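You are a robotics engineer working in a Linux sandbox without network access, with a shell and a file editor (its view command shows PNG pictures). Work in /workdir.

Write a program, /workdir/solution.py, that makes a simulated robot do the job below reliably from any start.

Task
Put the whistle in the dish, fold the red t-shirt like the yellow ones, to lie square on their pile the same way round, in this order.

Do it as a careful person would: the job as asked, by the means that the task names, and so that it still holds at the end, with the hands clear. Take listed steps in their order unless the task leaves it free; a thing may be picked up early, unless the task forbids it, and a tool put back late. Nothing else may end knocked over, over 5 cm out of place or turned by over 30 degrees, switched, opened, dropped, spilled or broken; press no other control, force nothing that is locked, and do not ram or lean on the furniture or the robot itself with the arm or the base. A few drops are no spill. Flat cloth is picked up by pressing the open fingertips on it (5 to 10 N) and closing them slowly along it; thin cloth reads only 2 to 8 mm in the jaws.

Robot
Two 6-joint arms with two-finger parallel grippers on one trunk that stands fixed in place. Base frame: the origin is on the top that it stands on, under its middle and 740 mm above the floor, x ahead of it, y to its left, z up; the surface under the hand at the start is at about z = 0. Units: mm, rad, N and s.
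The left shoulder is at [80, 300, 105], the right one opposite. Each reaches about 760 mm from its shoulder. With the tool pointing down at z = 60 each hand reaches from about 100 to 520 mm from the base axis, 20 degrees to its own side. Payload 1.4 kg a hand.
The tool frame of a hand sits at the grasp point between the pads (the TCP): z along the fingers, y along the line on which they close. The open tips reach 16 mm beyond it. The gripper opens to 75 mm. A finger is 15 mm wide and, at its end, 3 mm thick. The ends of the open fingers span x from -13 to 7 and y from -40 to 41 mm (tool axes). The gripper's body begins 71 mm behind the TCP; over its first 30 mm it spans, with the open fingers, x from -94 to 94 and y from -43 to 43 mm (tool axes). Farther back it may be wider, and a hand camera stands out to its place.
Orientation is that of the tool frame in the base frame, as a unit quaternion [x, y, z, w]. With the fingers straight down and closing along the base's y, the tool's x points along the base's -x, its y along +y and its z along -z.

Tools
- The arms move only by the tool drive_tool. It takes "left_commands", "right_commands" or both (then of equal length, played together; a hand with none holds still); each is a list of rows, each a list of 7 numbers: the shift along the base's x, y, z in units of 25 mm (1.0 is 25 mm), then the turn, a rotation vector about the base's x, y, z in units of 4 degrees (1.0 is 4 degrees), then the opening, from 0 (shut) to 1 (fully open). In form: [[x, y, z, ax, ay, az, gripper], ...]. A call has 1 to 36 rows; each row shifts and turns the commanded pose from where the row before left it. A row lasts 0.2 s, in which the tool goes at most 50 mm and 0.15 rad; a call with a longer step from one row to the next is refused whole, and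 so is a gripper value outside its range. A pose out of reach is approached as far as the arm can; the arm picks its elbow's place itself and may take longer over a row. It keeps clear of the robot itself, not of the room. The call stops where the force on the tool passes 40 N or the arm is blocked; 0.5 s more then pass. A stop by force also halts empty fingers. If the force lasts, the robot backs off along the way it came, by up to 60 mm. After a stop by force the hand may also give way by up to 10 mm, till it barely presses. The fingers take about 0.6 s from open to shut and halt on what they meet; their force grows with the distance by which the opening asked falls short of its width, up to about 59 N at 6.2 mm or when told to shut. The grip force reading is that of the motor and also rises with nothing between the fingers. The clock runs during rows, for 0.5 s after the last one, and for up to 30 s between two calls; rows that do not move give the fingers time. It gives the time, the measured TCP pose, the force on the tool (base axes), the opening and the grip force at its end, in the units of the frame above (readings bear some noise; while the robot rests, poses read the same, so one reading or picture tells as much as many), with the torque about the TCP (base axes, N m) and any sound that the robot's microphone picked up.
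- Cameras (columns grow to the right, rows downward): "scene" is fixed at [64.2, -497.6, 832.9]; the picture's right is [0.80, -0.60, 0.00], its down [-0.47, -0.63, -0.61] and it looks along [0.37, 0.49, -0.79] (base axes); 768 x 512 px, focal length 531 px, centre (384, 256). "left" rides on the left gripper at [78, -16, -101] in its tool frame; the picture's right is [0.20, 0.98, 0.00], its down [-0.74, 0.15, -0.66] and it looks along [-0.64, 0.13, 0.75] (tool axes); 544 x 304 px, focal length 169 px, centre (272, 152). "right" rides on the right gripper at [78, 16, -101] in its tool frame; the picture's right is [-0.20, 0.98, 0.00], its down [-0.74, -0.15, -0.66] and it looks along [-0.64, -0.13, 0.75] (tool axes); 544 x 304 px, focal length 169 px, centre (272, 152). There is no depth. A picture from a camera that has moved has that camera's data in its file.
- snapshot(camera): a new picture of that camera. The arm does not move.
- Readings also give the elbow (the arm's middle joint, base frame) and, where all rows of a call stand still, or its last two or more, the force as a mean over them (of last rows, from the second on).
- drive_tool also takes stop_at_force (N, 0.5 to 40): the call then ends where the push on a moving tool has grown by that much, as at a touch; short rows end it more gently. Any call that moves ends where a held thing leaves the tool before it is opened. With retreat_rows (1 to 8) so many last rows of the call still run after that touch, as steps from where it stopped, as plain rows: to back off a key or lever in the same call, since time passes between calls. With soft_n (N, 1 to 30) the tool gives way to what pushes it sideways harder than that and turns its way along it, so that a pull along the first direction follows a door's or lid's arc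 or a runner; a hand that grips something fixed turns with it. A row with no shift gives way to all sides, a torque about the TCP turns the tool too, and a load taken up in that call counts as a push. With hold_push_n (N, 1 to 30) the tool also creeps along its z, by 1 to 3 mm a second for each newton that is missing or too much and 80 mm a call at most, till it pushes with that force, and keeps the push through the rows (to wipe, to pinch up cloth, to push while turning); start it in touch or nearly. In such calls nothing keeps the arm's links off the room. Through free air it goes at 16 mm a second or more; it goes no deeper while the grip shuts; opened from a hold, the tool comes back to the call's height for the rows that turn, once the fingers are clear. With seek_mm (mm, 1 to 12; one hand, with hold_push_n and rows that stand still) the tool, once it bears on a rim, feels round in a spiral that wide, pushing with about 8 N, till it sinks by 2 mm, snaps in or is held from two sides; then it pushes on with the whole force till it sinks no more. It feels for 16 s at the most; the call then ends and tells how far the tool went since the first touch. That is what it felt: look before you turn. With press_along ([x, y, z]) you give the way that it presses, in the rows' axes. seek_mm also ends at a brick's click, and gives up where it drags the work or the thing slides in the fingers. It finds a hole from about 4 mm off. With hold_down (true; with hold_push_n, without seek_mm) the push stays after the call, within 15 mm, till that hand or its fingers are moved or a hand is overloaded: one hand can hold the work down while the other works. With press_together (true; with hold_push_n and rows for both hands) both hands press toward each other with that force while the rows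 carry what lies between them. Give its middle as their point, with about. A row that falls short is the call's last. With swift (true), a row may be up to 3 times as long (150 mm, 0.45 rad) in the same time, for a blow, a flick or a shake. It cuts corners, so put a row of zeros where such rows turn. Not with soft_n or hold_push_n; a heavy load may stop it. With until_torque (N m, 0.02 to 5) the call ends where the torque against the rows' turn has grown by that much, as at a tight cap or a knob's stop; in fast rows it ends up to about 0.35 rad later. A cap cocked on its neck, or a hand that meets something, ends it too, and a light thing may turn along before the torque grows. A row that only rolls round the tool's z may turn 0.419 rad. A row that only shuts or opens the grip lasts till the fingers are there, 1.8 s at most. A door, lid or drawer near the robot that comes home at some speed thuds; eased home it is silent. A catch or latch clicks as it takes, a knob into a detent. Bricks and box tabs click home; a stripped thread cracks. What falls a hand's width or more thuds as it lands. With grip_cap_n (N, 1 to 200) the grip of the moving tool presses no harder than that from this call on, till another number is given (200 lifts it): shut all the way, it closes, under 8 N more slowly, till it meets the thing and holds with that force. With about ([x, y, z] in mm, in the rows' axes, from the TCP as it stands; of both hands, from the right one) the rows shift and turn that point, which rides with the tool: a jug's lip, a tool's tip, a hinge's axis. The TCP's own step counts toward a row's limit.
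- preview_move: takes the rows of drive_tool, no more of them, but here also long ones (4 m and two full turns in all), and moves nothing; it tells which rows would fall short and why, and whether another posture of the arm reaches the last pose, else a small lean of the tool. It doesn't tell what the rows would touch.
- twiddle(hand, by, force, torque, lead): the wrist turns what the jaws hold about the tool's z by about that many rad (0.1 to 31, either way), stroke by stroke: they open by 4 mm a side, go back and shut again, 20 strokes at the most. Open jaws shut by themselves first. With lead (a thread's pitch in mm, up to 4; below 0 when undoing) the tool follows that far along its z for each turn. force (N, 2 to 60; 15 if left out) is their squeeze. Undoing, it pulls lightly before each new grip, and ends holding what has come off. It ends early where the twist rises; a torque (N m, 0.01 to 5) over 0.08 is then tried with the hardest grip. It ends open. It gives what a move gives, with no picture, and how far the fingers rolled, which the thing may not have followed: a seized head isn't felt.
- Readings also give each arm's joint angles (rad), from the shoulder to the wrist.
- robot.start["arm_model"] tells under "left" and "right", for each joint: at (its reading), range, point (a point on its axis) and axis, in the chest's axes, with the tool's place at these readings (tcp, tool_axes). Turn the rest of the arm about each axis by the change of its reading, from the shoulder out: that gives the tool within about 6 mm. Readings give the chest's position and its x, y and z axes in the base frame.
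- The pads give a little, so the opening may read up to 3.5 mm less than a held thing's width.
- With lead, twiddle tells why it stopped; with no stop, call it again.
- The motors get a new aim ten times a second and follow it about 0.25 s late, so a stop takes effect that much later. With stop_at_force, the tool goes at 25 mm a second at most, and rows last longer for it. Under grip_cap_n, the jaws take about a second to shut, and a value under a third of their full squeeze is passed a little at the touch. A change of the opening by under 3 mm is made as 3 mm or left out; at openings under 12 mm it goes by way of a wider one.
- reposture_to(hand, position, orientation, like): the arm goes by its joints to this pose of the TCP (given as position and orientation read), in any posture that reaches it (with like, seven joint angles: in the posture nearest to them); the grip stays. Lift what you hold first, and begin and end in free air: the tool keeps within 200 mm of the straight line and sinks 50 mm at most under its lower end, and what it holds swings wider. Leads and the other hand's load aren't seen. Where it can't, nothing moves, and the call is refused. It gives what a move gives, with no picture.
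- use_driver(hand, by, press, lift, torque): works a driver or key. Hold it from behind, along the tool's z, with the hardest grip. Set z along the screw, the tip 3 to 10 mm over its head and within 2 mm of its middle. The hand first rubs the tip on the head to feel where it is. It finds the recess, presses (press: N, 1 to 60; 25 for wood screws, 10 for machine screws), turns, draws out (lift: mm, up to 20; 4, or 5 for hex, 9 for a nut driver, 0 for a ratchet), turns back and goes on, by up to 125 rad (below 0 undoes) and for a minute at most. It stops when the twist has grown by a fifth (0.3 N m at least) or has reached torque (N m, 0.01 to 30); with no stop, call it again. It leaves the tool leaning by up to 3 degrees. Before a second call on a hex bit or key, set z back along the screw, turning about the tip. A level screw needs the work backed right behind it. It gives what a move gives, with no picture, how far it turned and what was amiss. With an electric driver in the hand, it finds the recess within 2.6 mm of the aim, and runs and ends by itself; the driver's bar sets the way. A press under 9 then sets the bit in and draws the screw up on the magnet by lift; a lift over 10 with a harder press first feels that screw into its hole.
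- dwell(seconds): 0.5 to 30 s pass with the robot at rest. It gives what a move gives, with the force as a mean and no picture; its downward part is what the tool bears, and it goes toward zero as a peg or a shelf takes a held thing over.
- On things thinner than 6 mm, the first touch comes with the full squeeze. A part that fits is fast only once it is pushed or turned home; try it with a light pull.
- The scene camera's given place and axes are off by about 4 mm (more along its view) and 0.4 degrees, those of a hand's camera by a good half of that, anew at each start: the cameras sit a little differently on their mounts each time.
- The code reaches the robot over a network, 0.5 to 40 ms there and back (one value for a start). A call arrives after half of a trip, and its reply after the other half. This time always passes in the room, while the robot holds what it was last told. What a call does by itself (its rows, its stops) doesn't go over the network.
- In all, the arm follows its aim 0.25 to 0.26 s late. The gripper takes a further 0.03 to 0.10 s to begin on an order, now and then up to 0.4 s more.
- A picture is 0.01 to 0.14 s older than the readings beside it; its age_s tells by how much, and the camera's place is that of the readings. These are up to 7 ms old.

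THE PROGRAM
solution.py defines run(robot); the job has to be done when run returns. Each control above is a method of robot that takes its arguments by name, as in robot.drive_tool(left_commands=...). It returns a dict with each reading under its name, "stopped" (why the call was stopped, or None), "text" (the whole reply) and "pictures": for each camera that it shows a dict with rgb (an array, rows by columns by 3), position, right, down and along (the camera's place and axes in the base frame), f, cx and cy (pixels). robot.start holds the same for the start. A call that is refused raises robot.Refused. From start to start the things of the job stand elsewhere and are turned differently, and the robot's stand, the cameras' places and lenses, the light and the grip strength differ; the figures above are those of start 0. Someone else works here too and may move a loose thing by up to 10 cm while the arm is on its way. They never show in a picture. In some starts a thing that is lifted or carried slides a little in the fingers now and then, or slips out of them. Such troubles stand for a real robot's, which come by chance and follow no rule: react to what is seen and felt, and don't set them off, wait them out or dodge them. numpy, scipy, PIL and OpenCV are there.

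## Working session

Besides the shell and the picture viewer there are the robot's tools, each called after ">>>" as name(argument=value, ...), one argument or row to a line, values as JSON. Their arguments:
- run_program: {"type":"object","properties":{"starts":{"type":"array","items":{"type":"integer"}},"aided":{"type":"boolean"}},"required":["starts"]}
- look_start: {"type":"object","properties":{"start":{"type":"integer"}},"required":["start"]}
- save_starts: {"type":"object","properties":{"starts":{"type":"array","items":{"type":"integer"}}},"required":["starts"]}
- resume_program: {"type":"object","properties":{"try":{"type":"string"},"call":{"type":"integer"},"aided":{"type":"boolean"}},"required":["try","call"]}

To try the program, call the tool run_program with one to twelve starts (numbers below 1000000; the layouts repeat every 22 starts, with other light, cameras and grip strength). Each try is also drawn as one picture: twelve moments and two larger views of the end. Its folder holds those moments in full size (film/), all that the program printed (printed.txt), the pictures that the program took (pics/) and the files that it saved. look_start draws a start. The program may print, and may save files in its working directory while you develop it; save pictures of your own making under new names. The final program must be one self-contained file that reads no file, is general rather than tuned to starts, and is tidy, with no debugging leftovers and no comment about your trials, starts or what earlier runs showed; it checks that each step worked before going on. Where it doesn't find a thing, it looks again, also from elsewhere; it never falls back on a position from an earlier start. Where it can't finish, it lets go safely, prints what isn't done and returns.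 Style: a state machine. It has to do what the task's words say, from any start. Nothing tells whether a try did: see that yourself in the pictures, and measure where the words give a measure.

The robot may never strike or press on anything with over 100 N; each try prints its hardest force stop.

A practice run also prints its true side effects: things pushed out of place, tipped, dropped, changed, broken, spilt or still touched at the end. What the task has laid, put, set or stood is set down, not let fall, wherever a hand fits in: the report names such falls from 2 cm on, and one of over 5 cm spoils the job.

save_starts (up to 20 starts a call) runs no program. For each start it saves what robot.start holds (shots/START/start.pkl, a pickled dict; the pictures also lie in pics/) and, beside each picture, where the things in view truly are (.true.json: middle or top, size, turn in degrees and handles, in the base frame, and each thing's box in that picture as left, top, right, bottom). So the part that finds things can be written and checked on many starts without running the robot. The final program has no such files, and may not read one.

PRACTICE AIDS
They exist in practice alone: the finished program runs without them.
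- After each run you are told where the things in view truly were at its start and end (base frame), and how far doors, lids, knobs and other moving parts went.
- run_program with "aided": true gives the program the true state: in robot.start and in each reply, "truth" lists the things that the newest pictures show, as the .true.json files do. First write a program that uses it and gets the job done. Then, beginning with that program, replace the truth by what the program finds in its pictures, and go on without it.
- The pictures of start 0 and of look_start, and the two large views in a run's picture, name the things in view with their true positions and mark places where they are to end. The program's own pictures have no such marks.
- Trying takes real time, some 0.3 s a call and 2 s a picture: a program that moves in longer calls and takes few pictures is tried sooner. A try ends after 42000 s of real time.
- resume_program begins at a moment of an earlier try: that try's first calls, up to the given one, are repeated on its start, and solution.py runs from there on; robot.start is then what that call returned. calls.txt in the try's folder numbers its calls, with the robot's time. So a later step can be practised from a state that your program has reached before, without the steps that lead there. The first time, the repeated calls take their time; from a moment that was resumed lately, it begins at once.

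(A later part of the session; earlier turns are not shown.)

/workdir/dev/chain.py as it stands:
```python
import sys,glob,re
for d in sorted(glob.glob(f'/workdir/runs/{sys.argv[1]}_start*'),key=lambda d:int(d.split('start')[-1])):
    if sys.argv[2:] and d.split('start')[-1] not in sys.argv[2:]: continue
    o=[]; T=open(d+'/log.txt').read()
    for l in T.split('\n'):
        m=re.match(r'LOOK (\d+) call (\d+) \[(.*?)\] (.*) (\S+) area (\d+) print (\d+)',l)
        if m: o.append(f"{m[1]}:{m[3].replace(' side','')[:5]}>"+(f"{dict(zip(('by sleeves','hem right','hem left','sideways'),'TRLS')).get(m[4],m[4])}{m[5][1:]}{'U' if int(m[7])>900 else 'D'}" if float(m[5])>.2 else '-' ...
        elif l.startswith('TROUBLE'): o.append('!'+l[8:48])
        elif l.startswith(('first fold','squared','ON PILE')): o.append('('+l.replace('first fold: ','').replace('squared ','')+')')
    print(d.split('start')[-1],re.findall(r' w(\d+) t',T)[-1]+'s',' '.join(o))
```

```bash
cd /workdir && python3 dev/chain.py 056 2>&1 | cut -c1-900
```

```text
210 3130s 1:>- 2:drag>- 3:ends>L.50D 4:side>S.71U 5:diago>L.82D 6:side>S.81U 7:first>S.85D (<271,-216 95d 402x259> [22,58] 0.91) (collar 82 hem 216 102925) 8:secon>- (<229,-215 90d 416x163> [11.63,5.71] 0.96) (<229,-215 90d 416x163> [11.63,5.71] 0.96) 9:half>- (<284,-78 95d 226x170> [13.36,2.60] 0.96) (ON PILE <299,212 4d 215x177> <290,213 6d 228x189> 0.90) 10:stack>-
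211 6587s 1:>- 2:drag>- 3:drag>- 4:drag>- 5:ends>S.32U 6:sleev>L.67U 7:side>S.67D 8:side>S.65U 9:diago>L.77D 10:side>S.60U 11:side>S.61D 12:diago>L.77D !a hand is empty @lift>check_hold 13:diago>- 14:drag>- 15:drag>- 16:ends>R.32U 17:drag>R.23D 18:drag>- 19:ends>T.66D 20:diago>L.71D 21:side>S.79U 22:first>S.64D (<277,-217 87d 411x244> [16.14,60] 0.92) (collar 84 hem 219 99288) 23:side>S.68U 24:diago>L.88D 25:side>S.69U 26:side>S.69D 27:diago>L.81D 28:side>S.65D 29:side>S.72U 30:first>S.44D (<276,-226 88d 408x239> [22,46] 0.89) (collar 74 hem 210 91338)
212 4998s 1:>- 2:drag>- 3:ends>L.35D 4:drag>- 5:ends>L.84U 6:side>S.89D 7:side>S.79D 8:first>S.70D (<279,-212 93d 420x233> [17.55,71] 0.92) (collar 76 hem 200 99550) 9:secon>- (<238,-216 89d 419x171> [8.80,10.78] 0.97) (<238,-216 89d 419x171> [8.80,10.78] 0.97) 10:half>- (<248,-80 83d 239x197> [6.23,2.42] 0.94) 11:drag>- 12:drag>L.23D 13:ends>S.45D 14:side>S.84U 15:first>S.84D (<286,-217 92d 411x255> [18.75,53] 0.93) (collar 74 hem 231 105194) !a hand is empty @turn_over>grasp>take>ch 16:first>S.85D (<288,-217 91d 413x253> [16.39,52] 0.93) (collar 75 hem 228 105206) 17:secon>- (<243,-215 86d 425x172> [7.64,7.41] 0.98) (<243,-215 86d 425x172> [7.64,7.41] 0.98) 18:half>- (<286,-80 85d 230x194> [10.07,2.49] 0.96) (ON PILE <318,206 -7d 221x212> <298,212 -4d 224x189> 1.44) 19:stack>- 20:stack>R.24U
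213 6681s 1:>- !a hand is empty @grasp>take>check_hold 2:>- 3:drag>- !a hand is empty @grasp>take>check_hold 4:drag>- 5:drag>- 6:ends>L.83U 7:side>S.78D 8:side>S.66U 9:diago>L.90D 10:side>S.83U 11:first>S.80D (<277,-235 86d 427x269> [12.97,60] 0.93) (collar 104 hem 251 113312) 12:secon>- (<222,-223 85d 433x173> [13.39,10.27] 0.96) (<222,-223 85d 433x173> [13.39,10.27] 0.96) !a hand fell short of its goal @turn_over 13:secon>- (<222,-223 85d 432x173> [13.41,10.26] 0.96) (<222,-223 85d 432x173> [13.41,10.26] 0.96) 14:half>- (<273,-85 82d 234x196> [8.85,11.68] 0.92) (ON PILE <276,197 -11d 242x187> <280,203 -8d 229x193> 1.56) 15:stack>- 16:stack>- 17:drag>- 18:drag>- !a hand is empty @grasp>take>check_hold 19:drag>- 20:ends>R.33U 21:drag>- 22:ends>T.86D 23:diago>L.75D 24:side>S.79D 25:side>S.69U 26:diago>L.84D 27:side>S.76U 28:first>S.83D (<288,-232 87d 411x272> [22,56] 0.90) (collar 109 hem
214 6294s 1:>- 2:drag>R.22D 3:ends>L.51D 4:side>S.79U 5:first>S.80D (<274,-228 92d 416x240> [20,58] 0.92) (collar 66 hem 209 100588) !a hand is empty @turn_over>grasp>take>ch 6:first>S.78D (<274,-227 92d 414x241> [22,57] 0.92) (collar 68 hem 205 99931) 7:secon>- (<245,-228 83d 426x175> [9.08,6.09] 0.97) (<245,-228 83d 426x175> [9.08,6.09] 0.97) 8:half>- (<263,-65 77d 222x196> [15.30,2.39] 0.94) (ON PILE <335,257 3d 231x197> <309,260 0d 225x188> 1.40) 9:stack>- 10:stack>- 11:drag>- 12:drag>- 13:ends>R.37U 14:sleev>S.39D 15:side>R.86U 16:sleev>T.79D 17:diago>L.75D 18:side>S.84D 19:side>S.87U 20:first>S.84D (<276,-224 95d 417x255> [22,65] 0.92) (collar 81 hem 213 107006) 21:secon>- (<236,-224 87d 428x172> [10.61,5.62] 0.97) (<236,-224 87d 428x172> [10.61,5.62] 0.97) !a hand is empty @turn_over>grasp>take>ch 22:secon>- (<236,-226 87d 424x171> [10.61,7.63] 0.97) (<236,-226 87d 424x171> [10.61
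215 5609s 1:>- 2:drag>- 3:ends>L.76D 4:side>S.86U 5:first>S.78D (<269,-229 92d 404x245> [25,68] 0.92) (collar 82 hem 215 100419) 6:secon>- (<232,-226 87d 419x174> [8.26,5.68] 0.97) (<232,-226 87d 419x174> [8.26,5.68] 0.97) 7:half>- (<242,-72 82d 230x204> [4.02,2.60] 0.94) !stopped in row 4 (left hand): the arm wa 8:half>- (<242,-72 82d 230x204> [4.32,2.79] 0.94) (ON PILE <294,196 -2d 224x209> <304,199 -9d 225x188> 1.59) 9:stack>- 10:stack>R.38U !a hand is empty @grasp>take>check_hold 11:stack>R.44U 12:drag>- 13:drag>- 14:ends>L.22U 15:sleev>S.79D 16:diago>L.85U 17:side>S.83D 18:side>S.84U 19:first>S.78D (<277,-228 88d 416x242> [17.86,45] 0.93) (collar 65 hem 228 100081) 20:secon>- (<233,-224 82d 425x161> [9.26,3.35] 0.98) (<233,-224 82d 425x161> [9.26,3.35] 0.98) 21:half>- (<267,-85 77d 229x181> [8.73,3.59] 0.96) (ON PILE <301,198 -11d 235x182> <305,199 -9d 225x188> 0.85) 22:stack>-
216 6576s 1:>- 2:drag>- 3:drag>- 4:ends>- 5:sleev>R.32U 6:drag>- 7:drag>- 8:ends>L.46D 9:side>L.57U 10:side>S.82D 11:side>S.78U 12:first>S.70D (<272,-239 90d 414x241> [22,55] 0.92) (collar 68 hem 221 100238) 13:secon>- (<229,-237 87d 422x175> [10.52,5.31] 0.97) (<229,-237 87d 422x175> [10.52,5.31] 0.97) 14:half>- (<267,-68 85d 233x188> [7.73,2.53] 0.96) (ON PILE <285,271 -1d 227x244> <295,269 0d 222x190> 2.82) 15:stack>- 16:stack>L.22U 17:drag>R.30U 18:drag>- 19:ends>R.41D 20:drag>- 21:ends>R.75D 22:sleev>T.70U !a hand is empty @lift>check_hold 23:sleev>- 24:drag>- 25:drag>- 26:ends>S.59D 27:diago>L.89D 28:side>S.63U
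217 4981s 1:>- 2:drag>- 3:drag>- 4:ends>- 5:sleev>S.34U 6:diago>S.40D 7:drag>- 8:ends>R.37U 9:sleev>S.37D 10:side>R.80U 11:sleev>T.82D !a hand is empty @grasp>take>check_hold 12:sleev>T.79D 13:diago>L.73D 14:side>S.86D 15:side>S.90U 16:first>S.84D (<285,-235 88d 412x250> [22,59] 0.92) (collar 77 hem 230 103412) 17:secon>- (<234,-228 85d 421x162> [12.84,9.30] 0.97) (<234,-228 85d 421x162> [12.84,9.30] 0.97) 18:half>- (<267,-79 85d 224x176> [12.29,5.76] 0.96) (ON PILE <313,224 -1d 231x189> <304,222 0d 225x182> 0.94) 19:stack>-
218 6459s 1:>- 2:drag>- 3:ends>- 4:drag>- 5:ends>R.89D 6:sleev>T.75D 7:diago>L.78D 8:side>S.87U 9:first>S.79D (<272,-221 93d 412x225> [16.81,65] 0.93) (collar 67 hem 200 95562) 10:secon>- (<234,-221 89d 420x163> [10.97,14.16] 0.95) (<234,-221 89d 420x163> [10.97,14.16] 0.95) 11:half>- (<287,-77 89d 213x181> [12.85,3.46] 0.96) (ON PILE <328,259 10d 228x181> <320,267 0d 222x182> 2.06) 12:stack>- 13:stack>- !a hand is empty @grasp>take>check_hold 14:stack>- 15:drag>- 16:drag>- 17:ends>L.84U 18:side>S.87D 19:side>S.86U 20:first>S.84D (<274,-231 93d 412x256> [19.92,52] 0.92) (collar 79 hem 225 104225) 21:secon>- (<223,-230 91d 419x161> [11.05,5.73] 0.98) (<223,-230 91d 419x161> [11.05,5.73] 0.98) 22:half>- (<222,-62 85d 213x178> [13.43,1.49] 0.97) (ON PILE <335,259 4d 236x180> <321,267 0d 225x182> 1.06) 23:stack>- 24:stack>-
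219 7428s 1:>- 2:drag>L.24D 3:ends>L.82D !stopped in row 19 (right hand): the held 4:ends>S.60U 5:diago>L.73D 6:side>S.66U 7:side>S.74D 8:diago>L.76D 9:side>S.79D 10:side>S.79U 11:first>S.46D (<269,-225 88d 426x210> [10.45,65] 0.91) (collar 62 hem 189 89138) 12:side>S.55U 13:diago>L.65D 14:side>S.83U 15:first>S.72D (<269,-231 86d 405x243> [12.54,42] 0.93) (collar 71 hem 229 95256) !a hand is empty @turn_over>grasp>take>ch 16:first>S.67D (<269,-231 85d 408x238> [11.69,42] 0.94) (collar 73 hem 223 94744) 17:side>S.65U 18:diago>L.83D 19:side>S.88U 20:first>S.67D (<273,-237 86d 415x242> [17.87,51] 0.93) (collar 75 hem 232 99044) 21:side>S.70U 22:first>L.38D (<263,-238 84d 412x221> [28,43] 0.91) 23:drag>- 24:drag>- 25:ends>R.40U 26:sleev>T.65U 27:diago>L.84D 28:side>S.85U 29:first>S.77D (<263,-230 94d 403x246> [23,73] 0.93) (collar 84 hem 204 102281) 30:secon>- (<222,-227 88d 419x159> [8.98,1
223 6656s 1:>- 2:drag>- 3:drag>- 4:ends>T.72D 5:diago>L.83D 6:side>S.77D 7:side>S.86U 8:first>S.81D (<279,-255 90d 411x249> [19.43,51] 0.93) (collar 74 hem 227 102250) 9:secon>- (<238,-252 87d 422x161> [12.80,7.62] 0.97) (<238,-252 87d 422x161> [12.80,7.62] 0.97) !a hand is empty @turn_over>grasp>take>ch 10:secon>- (<235,-252 88d 417x165> [10.80,5.27] 0.97) (<235,-252 88d 417x165> [10.80,5.27] 0.97) !a hand is empty @turn_over>grasp>take>ch 11:secon>- (<234,-252 87d 415x167> [11.31,4.74] 0.96) (<234,-252 87d 415x167> [11.31,4.74] 0.96) 12:half>- (<262,-132 84d 226x180> [6.30,2.64] 0.95) (ON PILE <248,103 1d 234x211> <262,114 0d 218x185> 1.73) 13:stack>- 14:stack>- 15:drag>- 16:drag>R.21U 17:ends>R.88D 18:sleev>T.80D 19:diago>L.81D 20:side>S.77D 21:side>S.84U 22:first>S.61D (<269,-259 88d 408x235> [22,59] 0.94) (collar 77 hem 215 97431) 23:side>S.64U 24:diago>L.62D 25:side>S.37D 26:drag>-
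229 6655s 1:>- 2:drag>- 3:drag>- !a hand is empty @grasp>take>check_hold 4:drag>- 5:ends>L.86U 6:side>S.79D 7:side>S.85U 8:first>S.72D (<268,-273 93d 415x235> [19.42,66] 0.93) (collar 81 hem 204 99744) 9:secon>- (<233,-275 88d 417x176> [12.54,6.50] 0.97) (<233,-275 88d 417x176> [12.54,6.50] 0.97) !a hand is empty @turn_over>grasp>take>ch 10:secon>- (<233,-280 87d 409x179> [11.35,5.00] 0.96) (<233,-280 87d 409x179> [11.35,5.00] 0.96) 11:half>- (<228,-179 90d 214x196> [14.49,2.08] 0.95) (ON PILE <234,104 -0d 224x229> <252,102 -7d 227x189> 2.27) 12:stack>- 13:stack>- 14:drag>- 15:drag>- 16:ends>R.69U 17:sleev>T.77D 18:diago>L.74D 19:side>S.79D 20:side>S.86U 21:first>S.70D (<268,-281 92d 419x223> [19.46,64] 0.94) (collar 73 hem 197 96656) 22:side>S.74U 23:first>S.57D (<252,-286 88d 418x220> [10.14,52] 0.93) 24:diago>L.79U !a hand is empty @grasp>take>check_hold 25:diago>L.75U 26:side>S.49D 2
```

```bash
cd /workdir && cat src/job.py
```

```text
FOLD_U = 84.0

# A way to hang the shirt from two spots and lay it out again. length: between the hands, at most;
# drop: how far it hangs down; flap: what the left hand turns over at the end.
Lay = namedtuple("Lay", "name spots length drop flap", defaults=(0,))


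def pair(left, right):
    return {"left": left, "right": right}


def mirrored(point, origin, normal):
    return point - 2 * normal * ((point - origin) @ normal)


class Job:
    """The state machine. Each state is a method that returns the name of the next one."""

    def __init__(self, robot):
        self.robot = robot
        self.arms = Arms(robot)
        self.plan = self.arms.plan
        self.eyes = Eyes(self.arms)
        self.pile = self.dish = self.whistle = self.held = self.cloth = self.fit = self.choice = None
        self.front = 0.0
        self.history = []
        self.failures = 0
        self.whistle_done = self.shirt_done = False

    def run(self):
        state = "survey"
        for _ in range(MAX_STATES):
            log("STATE", state)
            try:
                state = getattr(self, state)()
            except (Stuck, self.robot.Refused) as trouble:
                log("TROUBLE", trouble, where())
                self.failures += 1
                state = self.recover()
            if state == "done" or self.failures > 10:
                break
        self.let_go()
        with contextlib.suppress(Stuck, self.robot.Refused):
            self.arms.travel({h: self.arms.parked(h) for h in HANDS})
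        if not self.whistle_done:
            print("Not done: the whistle is not in the dish.")
        if not self.shirt_done:
            print("Not done: the red t-shirt does not lie neatly folded on the pile.")

    def recover(self):
        if self.held and self.arms.width("left") > 10 and self.failures < 6:
            return "place_whistle"
        self.let_go()
        return "inspect" if self.whistle_done else "find_whistle" if self.pile else "survey"

    # ---- Looking

    def look(self, lookout=0):
        self.arms.travel({h: Pose(*self.arms.kin[h].forward(q), 0.0 if h == "left" and self.held else 0.3)
                          for h, q in LOOKOUTS[lookout].items()})
        pictures = []
        for camera in ("scene",) + HANDS:
            pictures.append(self.eyes.picture(camera))
            self.eyes.learn(pictures[-1])
        return pictures

    def look_at_pile(self):
        """Pictures from straight over two opposite corners of the pile, where its height does not shift its edges."""
        arms, pictures = self.arms, []
        for lookout, corner in zip(LOOKOUTS[1:3], self.pile.corners()[::2]):
            axes = arms.kin["left"].forward(lookout["left"])[1]
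            goal = pair(Pose(at_height(corner, 460) - axes @ LEFT_CAMERA, axes, 0.3), arms.parked("right"))
            arms.travel(*self.plan.track(goal, [goal]))
            pictures.append(self.eyes.picture("left"))
        return pictures

    def table(self):
        return TABLE.points[..., 0] < self.front - 12

    def free_table(self):
        """The table beside the pile, as far as the left hand reaches."""
        return self.table() & ~self.pile.holds(TABLE.points, 16) & (norm(TABLE.points - self.plan.kin["left"].base) < 700)

    def around(self, thing):
        return self.free_table() & (norm(TABLE.points - thing.centre) < 190)

    def search(self, find, area, pictures):
        """Find a thing, with more pictures from other places where need be."""
        thing = find(pictures, area) or find(pictures[1:], area)
        for lookout in (3, 2, 0):
            if thing is None:
                more = self.look(lookout)
                pictures = pictures + more
                thing = find(pictures, area) or find(more, area) or find(more[1:], area)
        if thing is None:
            raise Stuck("a thing is not in sight")
        return thing

    def keep_off(self):
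        self.plan.blocks = [self.pile._replace(half=self.pile.half + 12, top=PILE_TOP + 5), self.dish]

    def left_limit(self):
        """How far to the left the shirt may be spread."""
        return min(self.pile.corners()[:, 1].min() - 45, self.dish.corners()[:, 1].min() - 25, 60)

    def survey(self):
        self.eyes.learn(self.eyes.picture("scene"))
        pictures = self.look(0) + self.look(1)
        self.front = front_edge(pictures)
        self.pile = self.search(find_pile, self.table(), pictures)
        log("pile", self.pile, "front", self.front, variant(self))
        return "find_whistle"

    # ---- Moving

    def reading(self, hand, point):
        """What the hand's position reads when it truly is at this point."""
        return point - self.eyes.error(hand, point)

    def stop(self, points, azimuths, leans=None, room=0):
        """Poses with the shut fingertips at these points."""
        tips = {h: self.plan.within_reach(h, self.reading(h, p), room) for h, p in points.items()}
        return {h: Pose.from_tip(p, self.plan.easy(h, p, azimuths[h], (leans or {}).get(h, 0)), 0.0) for h, p in tips.items()}

    def rehearse(self, poses):
        """Hover over poses that the hands are to reach later, to see how far off their readings are there."""
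        self.arms.hover({h: p._replace(grip=0.3) for h, p in poses.items()}, 45)
        for hand in poses:
            picture = self.eyes.picture(hand)
            log("  rehearse", hand, picture.trust, self.eyes.error(hand, self.arms.pose(hand).position))

    def lower(self, hands):
        """Bring what these hands hold down to the table, clear of the pile and the dish."""
        start = {h: self.arms.aim[h] for h in hands}
        points = {h: at_height(self.whistle.centre, 6) if self.held else at_height(p.tip, 25) for h, p in start.items()}
        if not self.held:
            shift = Y * max(max(p[1] for p in points.values()) - self.left_limit() + 60, 0)
            points = {h: p - shift for h, p in points.items()}
        azimuths = {h: self.arms.joints(h)[0] - self.arms.joints(h)[5] for h in hands}
        above = {h: at_height(p, max(start[h].tip[2] * 0.8, 100)) for h, p in points.items()}
        self.arms.move(*self.plan.track(start, [self.stop(above, azimuths), self.stop(points, azimuths)]), by_joints=True)

    def height(self, hand):
        """How far the fingertips are over the table or the pile."""
        tip = self.arms.aim[hand].tip
        return tip[2] - (PILE_TOP if self.pile and self.pile.holds(tip, 20) else 0)

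    def let_go(self):
        """Lower what the hands may hold, open them and lift them clear."""
        arms = self.arms
        for hands in (HANDS, ["right"], ["left"]):
            arms.settle(hands)
            holding = [h for h in hands if arms.grip[h] == 0 and arms.width(h) > 1 and self.height(h) > 75]
            with contextlib.suppress(Stuck, self.robot.Refused):
                if holding:
                    self.lower(holding)
            busy = [h for h in hands if arms.grip[h] == 0 or self.height(h) < 65]
            with contextlib.suppress(Stuck, self.robot.Refused):
                if busy:
                    arms.release(busy, 0.45)
        self.held = None

    # ---- The whistle

    def astride(self, point, thing):
        return self.plan.astride("left", point, thing.yaw, self.arms.pose("left").axes, self.held and self.held.axes)

    def close_look(self, find, thing, grip, distance):
        """Hover by a thing with the left hand until its camera shows the thing where it was expected."""
        for _ in range(4):
            point = self.reading("left", thing.centre) + 24 * UP
            axes = self.astride(point, thing)
            self.arms.hover({"left": Pose(point - axes @ vec(18, 0, distance), axes, grip)}, 0, 50)
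            area, pictures = self.around(thing), [self.eyes.picture("left")]
            found = find(pictures, area) or find(pictures + [self.eyes.picture("scene")], area)
            log("close", thing, found)
            if found and norm(found.centre - thing.centre) < 25 and abs(wrap(found.yaw - thing.yaw, np.pi)) < 0.35:
                return found
            before, thing = thing, found or self.search(find, self.free_table(), self.look(1))
            if not found and norm(thing.centre - before.centre) < 12:
                return thing
        raise Stuck("a thing does not stay put")

    def touch_down(self, thing, z, grip):
        """Lower the left hand over a thing to this height, and on until it touches."""
        arms = self.arms
        point = thing.centre - self.eyes.error("left", arms.pose("left").position) + z * UP
        pose = Pose(point, self.astride(point, thing), grip)
        arms.hover({"left": pose}, 42, 50)
        arms.move({"left": pose._replace(position=point + 24 * UP)}, pace=(10, 0.14))
        arms.arrive({"left": arms.aim["left"]})
        arms.move({"left": arms.aim["left"]._replace(position=arms.aim["left"].position - 19 * UP)}, pace=(10, 0.14))
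        arms.play([{"left": arms.aim["left"]}] * 7, hold_push_n=3, press_along=[0, 0, -1])
        arms.settle(["left"], 6.0)

    def find_whistle(self):
        pictures = self.look(1)
        self.dish = self.search(find_dish, self.free_table(), pictures)
        self.whistle = self.search(find_whistle, self.free_table(), pictures)
        self.keep_off()
        log("whistle", self.whistle, "dish", self.dish)
        self.whistle_done = self.dish.holds(self.whistle.centre, -14)
        if not self.whistle_done:
            return "pick_whistle"
        self.failures = 0
        return "done" if self.shirt_done else "inspect"

    def pick_whistle(self):
        arms = self.arms
        self.whistle = self.close_look(find_whistle, self.whistle, 0.78, 95)
        self.touch_down(self.whistle, 16, 0.78)
        arms.move(arms.shifted(["left"], 3 * UP))
        arms.play([{"left": arms.aim["left"]._replace(grip=0.0)}], grip_cap_n=20)
        if not 10 < arms.width("left") < 30:
            arms.release(["left"], 0.65)
            raise Stuck("the whistle is not in the jaws")
        self.held = arms.pose("left")
        arms.move(arms.shifted(["left"], 35 * UP), pace=(20, 0.14))
        return "place_whistle"

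    def place_whistle(self):
        self.dish = self.close_look(find_dish, self.dish, 0.0, 150)
        self.arms.check_hold(["left"])
        self.touch_down(self.dish, self.held.position[2] + 4, 0.0)
        self.held = None
        self.arms.release(["left"], 0.42)
        return "find_whistle"

    # ---- Spreading the shirt

    def inspect(self):
        """Look at the shirt and choose the next step."""
        last = self.history[-1] if self.history and self.failures < 3 else None
        pictures = self.look(0)
        self.cloth = Cloth(View(pictures, 6))
        for lookout in (1, 2):
            if self.cloth.hidden > (0.02 if last in ("first side", "second side", "half") else 0.08):
                pictures += self.look(lookout)
                self.cloth = Cloth(View(pictures, 6))
        stacked = self.pile.holds(self.cloth.centre, 40)
        if not stacked:
            self.pile = find_pile(pictures, self.table()) or self.pile
        self.dish = find_dish(pictures, self.around(self.dish)) or self.dish
        self.keep_off()
        self.fit = max((Fit(self.cloth, shape) for shape in SHAPES), key=lambda fit: fit.score)
        dump(self, pictures)
        if last == "half" and stacked:
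            self.did("stack")
            return "check_pile"
        if last in ("second side", "half") and self.squared(214, 22, 218):
            return "stack"
        if last in ("first side", "second side") and self.squared(425, 30, 203):
            return "fold_in_half"
        if last == "first side" and self.half_folded():
            return "fold_second_side"
        if len(self.history) >= (LAST_RETRY if stacked else MAX_ACTIONS) or late(self, stacked):
            return "done"
        for self.choice in self.lays(last):
            if self.can_lay(self.choice):
                return "lay"
        return "drag_out"

    def did(self, name):
        self.history.append(name)
        self.failures = 0
        return "inspect"

    def spot(self, edge, inward=None, depth=27, **how):
        inward = self.cloth.inward(edge) if inward is None else inward
        return Spot.edge(edge + (depth + 4 * (self.failures % 3)) * inward, bearing(inward), **how)

    def corner(self, place, outward):
        """The spot for the cloth's corner near a place of the fitted shape."""
        return self.spot(self.cloth.extreme(self.fit.rotation @ unit((*outward, 0)), self.fit.place(vec(*place, 0))))

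    def edge(self, place):
        return self.spot(self.cloth.nearest_edge(self.fit.place(vec(*place, 0))))

    def hem_corner(self):
        """The spot for the far hem corner, taken from the side."""
        return self.spot(self.cloth.nearest_edge(self.fit.place(vec(150, -24, 0))), -self.fit.rotation[:, 0], 24,
                         play=0.3, tilt=0.08)

    def lays(self, last):
        """Ways to go on from how the shirt lies, the best first."""
        fit, cloth = self.fit, self.cloth
        shape = fit.shape if fit.score > (0.25 if last == "sleeves" else 0.42) and last else None
        twice = self.history[-2:] == [last] * 2
        if shape is SIDEWAYS and cloth.face_up and fit.score > 0.77 - 0.035 * self.history[-10:].count("diagonal"):
            hem, shoulder = self.hem_corner(), Spot.pinch(fit.place(vec(FOLD_U, -378, 0)), bearing(fit.rotation[:, 0]), 0.3)
            yield Lay("first side", pair(hem, shoulder), (hem.point - shoulder.point) @ fit.rotation[:, 1] + 6, 340, 142)
        if shape is SIDEWAYS and ("diagonal" in self.history[-2:] if cloth.face_up else fit.score > 0.77 or not twice):
            for place in ((82, -412), (110, -397)):
                yield Lay("side", pair(self.corner((150, 0), (1, 1)), self.edge(place)), 385, 350)
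        if shape is SIDEWAYS:
            yield Lay("diagonal", pair(self.corner((-125, 0), (-1, 1)), self.corner((248, -310), (1, -0.2))), 480, 295)
        if shape is HEM_LEFT:
            for place in ((268, -295), (255, -325), (240, -355)):
                yield Lay("side", pair(self.corner((0, 0), (-0.3, 1)), self.edge(place)), 390, 345)
        if shape is BY_SLEEVES:
            yield Lay("diagonal", pair(self.corner((335, 150), (1, 1)), self.corner((0, -238), (-0.2, -1))), 480, 295)
        if last == "ends" or (shape is HEM_RIGHT and last != "sleeves"):
            tips = cloth.extreme(unit((-0.4, 1, 0))), cloth.extreme(unit((1, -0.3 if shape is HEM_RIGHT else 0.25, 0)))
            if norm(tips[0] - tips[1]) > 300:
                yield Lay("sleeves", pair(*map(self.spot, tips)), 480, 355)
        if last == "drag":
            tips = cloth.ends()
            if norm(tips[0] - tips[1]) > (410 if twice else 450):
                yield Lay("ends", pair(*map(self.spot, tips)), 480, 330)

    def lay_ends(self, lay, length):
        """Where the hands come down."""
        y = min(self.left_limit() - 30, -25 if lay.flap else np.inf)
< truncated lines 316-373 >
...      left, right = (self.arms.pose(h).tip for h in HANDS)
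        return norm(left + self.eyes.error("left", left) - right - self.eyes.error("right", right))

    def stretch(self, length):
        """Part the hands until the cloth is taut or this long. Returns how far apart they can be."""
        arms = self.arms
        while (before := self.span()) < length - 8:
            step = min((length - before) / 2, 13)
            arms.move({h: arms.aim[h]._replace(position=arms.aim[h].position + sign * step * Y)
                       for h, sign in pair(1, -1).items()})
            pull = (arms.read("right", "force") - arms.read("left", "force"))[1] / 2
            if pull > 8 or self.span() - before < 2 or (pull > 2.4 and self.span() - before < 1.5 * step):
                return self.span() - 8
        return min(self.span(), length)

    def lay(self):
        """Hang the shirt from two points and draw it toward the robot while it comes down."""
        arms, lay = self.arms, self.choice
        grasps, stops, azimuths, _ = self.plan_lift(lay)
        self.grasp(grasps)
        self.lift(stops, (70, 0.25))
        length = lay.length if lay.flap else self.stretch(lay.length)
        ends = self.lay_ends(lay, length)
        tops = self.lay_tops(lay, ends, ends["right"][0] + lay.drop + 84)
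        x = min(self.front + 44, *(self.plan.within_reach(h, p)[0] for h, p in tops.items()))
        tops = self.lay_tops(lay, ends, x)
        log("lay", length, ends, tops)
        stops = [self.stop({h: p + (tops[h] - p) * s for h, p in ends.items()}, azimuths) for s in (1, 0.75, 0.5, 0.25, 0)]
        if lay.flap:
            stops += [self.stop({**ends, "left": ends["left"] + lay.flap * vec(ahead, 0, up)}, azimuths, {"left": 0.8 * ahead * Y})
                      for ahead, up in ((0.4, 0.12), (0.8, -0.05), (1, -0.3))]
        stops = self.plan.track(arms.aim, stops)
        rows = arms.path(stops[0], pace=(48, 0.2), by_joints=True)
        rows += rows[-1:] * 4
        arms.play(rows + arms.through(stops[1:], rows[-1], pace=(55, 0.22), by_joints=True))
        arms.check_hold(HANDS)
        arms.release(HANDS, brushes={"left": X} if lay.flap else {})
        return self.did(lay.name)

    def drag_spots(self):
        """Where one hand may take the shirt, the best first: a loose end, else anywhere inside its outline."""
        cloth = self.cloth
        beside = self.table() & ~self.pile.holds(TABLE.points, 55) & ~self.dish.holds(TABLE.points, 35)
        if self.failures < 2:
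            if not self.history:
                tip = cloth.extreme(Y)
            else:
                tip = cloth.ends()[0] if self.history[-1] == "drag" else cloth.extreme(X)
            if TABLE.sample(beside, tip[None]):
                yield self.spot(tip, play=1.0)
        for area, z, angle in ((beside, 0, 2.0 * len(self.history)),
                               (self.pile.holds(TABLE.points, -30), PILE_TOP, self.pile.yaw + np.pi)):
            depth = np.minimum(cloth.depth, self.front - 35 - TABLE.points[..., 0]) * area
            inner = TABLE.points[depth > np.clip(depth.max() - 5, 15, 28)]
            for k in range(4 if len(inner) else 0):
                way = heading(angle + 2.0 * (self.failures + k))
                yield Spot.pinch(at_height(inner[(inner @ way).argmax()], z))

    def plan_drag(self):
        top = vec(335, self.left_limit() - 90, 555)
        end = top - vec(5, 520, 531)
        for spot in self.drag_spots():
            up = [at_height(spot.point * (1 - s) + top * s, z + spot.point[2] * (1 - s))
                  for s, z in ((0, 65), (0.1, 205), (0.4, 390), (1, top[2]))]
            try:
                grasps, cost = self.plan_grasps({"right": spot}, {"right": top})
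                if cost < 3.5:
                    return grasps, self.plan.track({"right": grasps["right"].pose}, [
                        self.stop({"right": p}, {"right": grasps["right"].azimuth})
                        for p in up + [top + (end - top) * s for s in (0.25, 0.5, 0.75, 1)]])
            except Stuck:
                continue
        raise Stuck("the shirt is out of reach")

    def drag_out(self):
        """Lift the shirt by one point and lay it out in a line, so that a far corner comes to its end."""
        grasps, stops = self.plan_drag()
        self.grasp(grasps, 100)
        self.lift(stops[:4], (90, 0.28))
        self.arms.move(*stops[4:], pace=(65, 0.25), by_joints=True)
        self.arms.check_hold(["right"])
        self.arms.release(["right"], 0.45)
        return self.did("drag")

    # ---- Folding

    def first_fold(self):
        """A point of the folded edge, the direction across the shirt, and how far in the collar's middle and the hem's corner lie."""
        fit = self.fit
        near = [self.cloth.extreme(-fit.rotation[:, 0], fit.place(vec(-FOLD_U, y, 0)), 60) for y in (-340, -50)]
        across = np.cross(unit(near[1] - near[0]), UP)
        return near[0], across, *((fit.place(np.array([(0, -412, 0), (150, 0, 0)])) - near[0]) @ across)

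    def half_folded(self):
        if self.fit.shape is not SIDEWAYS or self.cloth.face_up:
            return False
        collar, hem = self.first_fold()[2:]
        log("first fold: collar", collar, "hem", hem, self.cloth.area)
        return self.fit.score > 0.68 and abs(collar - FOLD_U) < 22 and abs(hem - 146 - FOLD_U) < 32

    def squared(self, length, tolerance, widest):
        """Whether the shirt is a tidy rectangle of this length and of the pile's width."""
        box = self.cloth.box(np.pi / 2)
        log("squared", box, self.cloth.excess(box), self.cloth.cover(box))
        return (abs(2 * box.half[0] - length) < tolerance and 152 < 2 * box.half[1] < widest
                and self.cloth.excess(box).max() < 24 and self.cloth.cover(box) > 0.9)

    def dragged(self, drag):
        """How far the shirt's trailing end has truly come in a drag by about so much."""
        view, way = View([self.eyes.picture("scene")], 6), unit(drag)
        tail = (np.abs(self.cloth.depth) < 25) & ((TABLE.points - self.cloth.extreme(-way)) @ way < 70)
        misses = Grid((-35, -45), (36, 46), 2.5).points.reshape(-1, 3)
        seen = TABLE.sample(view.seen * np.where(view.red, 1, -1), TABLE.points[tail] + drag + misses[:, None])
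        agreement = (seen * np.where(self.cloth.mask[tail], 1, -1)).sum(axis=1) / (np.abs(seen).sum(axis=1) + 200)
        log("dragged", drag, misses[(agreement - norm(misses) / 800).argmax()], agreement.max(), np.abs(seen).mean())
        return drag + misses[(agreement - norm(misses) / 800).argmax()] * (np.abs(seen).mean() > 0.25)

    def turn_over(self, spots, goals, drag=0 * X):
        """Carry two spots of an edge in an arc to their goals, like the page of a book; drag the shirt first."""
        onward = unit(sum(goals[h] - s.point for h, s in spots.items()) * vec(1, 1, 0))
        spans = {h: (goals[h] - s.point) @ onward for h, s in spots.items()}

        def stop(grasps, angle, shift):
            share = np.interp(angle, (0.6, 2.6), (0, 1))
            return self.stop({h: goals[h] + shift - span * onward * (1 + np.cos(angle)) / 2
                              + min(0.45 * span, 150) * np.sin(angle) * UP for h, span in spans.items()},
                             {h: g.azimuth + share * flip_roll(g.bearing, onward) for h, g in grasps.items()},
                             dict.fromkeys(HANDS, 0.85 * share * np.cross(UP, onward)))

        def route(grasps, moved):
            pull, steps = drag + 16 * unit(drag), int(np.ceil(norm(drag) / 45))
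            places = [(0.6, min(k / steps, 1) * pull) for k in range(steps + 2)] if steps else [(0.6, drag)]
            places += [(0.6 + (np.pi - 0.6) * s, pull + (moved - pull) * s) for s in np.linspace(0, 1, 9)[1:]]
            return self.plan.track({h: g.pose for h, g in grasps.items()}, [stop(grasps, *place) for place in places])

        later = ({h: p + drag for h, p in goals.items()}, 0.0, onward)
        self.rehearse(route(self.plan_grasps(spots, *later)[0], drag)[-1])
        grasps, cost = self.plan_grasps(spots, *later)
        self.grasp(grasps)
        stops = route(grasps, drag)
        log("turn", [s.point.round() for s in spots.values()], goals, drag, cost, self.plan.risk(stops))
        poses([{h: g.pose for h, g in grasps.items()}] + stops)
        self.lift(stops[:-8] if drag.any() else stops, (35, 0.2))
        if drag.any():
            stops = route(grasps, self.dragged(drag))
            peek(self)
            self.arms.move(*stops[-8:], pace=(35, 0.2), by_joints=True)
            self.arms.check_hold(HANDS)
        self.arms.arrive(stops[-1])
        peek(self)
        self.arms.release(HANDS, brushes=dict.fromkeys(HANDS, onward))

    def fold_second_side(self):
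        """Turn the far side over, a little farther at the hem than at the sleeve, which keeps it shut later on."""
        edge, across, collar, hem = self.first_fold()
        spots = pair(self.hem_corner(), self.spot(self.cloth.nearest_edge(self.fit.place(vec(236, -291, 0))),
                                                  self.fit.rotation @ heading(np.pi + 0.3), 23, play=0.3, tilt=0.3))
        widths = pair(np.clip(hem - 72, 152, 162), np.clip(2 * collar - 2, 166, 171))
        left, right = (s.point + (widths[h] - (s.point - edge) @ across) * across for h, s in spots.items())
        self.turn_over(spots, {h: mirrored(s.point, left, np.cross(unit(left - right), UP)) + 15 * UP for h, s in spots.items()})
        return self.did("second side")

    def fold_in_half(self):
        """Draw the strip by its hem to where both hands have room, and lay the hem on the shoulders."""
        box = self.cloth.box(np.pi / 2)
        along, sides = heading(box.yaw), pair(heading(box.yaw - np.pi / 2), heading(box.yaw + np.pi / 2))
        depth = 26 + 3 * self.failures
        spots = {h: Spot(self.cloth.inside_corner(along, side, depth, 22), box.yaw + np.pi + 0.1, 0.25, depth + 21.0, (0.17, 0.08, 0))
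                 for h, side in sides.items()}
        half = norm(spots["left"].point - spots["right"].point) / 2 + SPREAD
        middle = box.centre - (box.half[0] - depth - 28) * along + 9 * sides["left"] + 20 * UP
        goals = {h: middle + half * side for h, side in sides.items()}
        distance = max(min(self.pile.corners()[:, 1].min() - 52, 24) - box.centre[1], 0)
        ahead = np.clip(290 - box.centre[0] - distance * along[0], 0, 0.14 * distance)
        self.turn_over(spots, goals, distance * along + ahead * X)
        return self.did("half")

    def stack(self):
        """Lift the folded shirt by its fold, set its collar on that of the pile and lay it down from there."""
        arms, box = self.arms, self.cloth.box(np.pi / 2)
        pile = self.pile = self.search(find_pile, self.table(), keep(self, self.look_at_pile()))
        along, side, out = heading(box.yaw), heading(box.yaw - np.pi / 2), heading(pile.yaw)
        spots = {h: Spot(self.cloth.rim(box.centre + sign * HALF * side, along) + DEPTH * heading(box.yaw + np.pi + SKEW),
                         box.yaw + np.pi + SKEW, 0.15, DEPTH + 22.0, (0.28, 0.2), -0.25 * sign * side)
                 for h, sign in pair(1, -1).items()}
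        start = (spots["left"].point + spots["right"].point) / 2
        offsets = {h: PART * (s.point - start) for h, s in spots.items()}
        collar, swing = box.local(self.cloth.collar(box)), wrap(pile.yaw + np.pi - box.yaw)
        edge = pile.centre - FOLDED_HALF[0] * out + 0.3 * collar[1] * np.cross(UP, out) + pile.top * UP
        hang = box.local(start)[0] - collar[0]

        def frame(swung, flipped):
            return turn(swing * swung * UP) @ turn(np.pi * flipped * side)

        def upright(z):
            """The place at this height over the pile that is nearest to its rear edge and within the left hand's reach."""
            place = edge - 12 * np.cross(UP, out) + z * UP
            tip = self.reading("left", place + frame(1, 0.5) @ offsets["left"])
            return place + out * ((self.plan.within_reach("left", tip - 8 * out, RING) - tip) @ out - 4)

        top, over, touch = start - 0.6 * hang * along + (hang + 90) * UP, upright(hang + 55), upright(hang - 12)
        end = edge + (100 + hang / 2) * out + 23 * UP
        carry = [(start + (top - start) * vec(s * s, s * s, s), 0, s / 2) for s in (0.2, 0.45, 0.7, 1)]
        carry += [(top + (over - top) * s, min(1.25 * s, 1), 0.5) for s in (0.2, 0.4, 0.6, 0.8, 1)]
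        down = [(touch + (end - touch) * vec(s, s, s ** 1.25), 1, 0.5 + s / 2) for s in np.linspace(0, 1, 7)]

        def stop(grasps, centre, swung, flipped):
            ridges = {h: heading(g.bearing + np.pi / 2) for h, g in grasps.items()}
            return (self.stop({h: centre + frame(swung, flipped) @ offset for h, offset in offsets.items()},
                              {h: g.azimuth + swing * swung + flip_roll(g.bearing, -along) * flipped for h, g in grasps.items()},
                              dict.fromkeys(HANDS, 1.4 * np.cross(UP, out) * max(flipped - 0.5, 0)), RING),
                    {h: (ridges[h] @ g.pose.axes, frame(swung, flipped) @ ridges[h]) for h, g in grasps.items()})

        def route(grasps):
            return self.plan.track({h: g.pose for h, g in grasps.items()}, *zip(*(stop(grasps, *p) for p in carry + down)))

        later = ({h: end + frame(1, 1) @ offset for h, offset in offsets.items()}, swing, -along)
        self.rehearse(route(self.plan_grasps(spots, *later)[0])[-1])
        grasps, cost = self.plan_grasps(spots, *later)
        self.grasp(grasps)
        stops = route(grasps)
        log("stack", [s.point.round() for s in spots.values()], hang, pile, end, cost, self.plan.risk(stops))
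        poses([{h: g.pose for h, g in grasps.items()}] + stops)
        log("off hinge", [[round(np.degrees(np.arccos(np.clip(st[h].axes @ hs[h][0] @ hs[h][1], -1, 1)))) for h in HANDS] for st, (w, hs) in zip(stops, (stop(grasps, *p) for p in carry + down))])
        peek(self)
        self.lift(stops[:len(carry)], (35, 0.2))
        arms.arrive(stops[len(carry) - 1])
        peek(self)
        arms.play(arms.through(stops[len(carry):], pace=(28, 0.2), by_joints=True), slack=80)
        arms.check_hold(HANDS)
        arms.arrive(stops[-1])
        peek(self)
        arms.release(HANDS, brushes=dict.fromkeys(HANDS, out))
        self.did("stack")
        return "check_pile"

    def check_pile(self):
        """A shirt that does not lie neatly on the pile is taken off and folded anew."""
        pictures = keep(self, self.look_at_pile())
        self.cloth = Cloth(View(pictures, PILE_TOP + 10, 40))
        self.shirt_done = self.cloth.flaw(self.pile) < 1
        log("ON PILE", self.cloth.box(self.pile.yaw), self.pile, self.cloth.flaw(self.pile))
        dump(self, pictures, PILE_TOP + 10, 40)
        return "find_whistle" if self.shirt_done else "inspect"


def run(robot):
    Job(Traced(robot)).run()
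```

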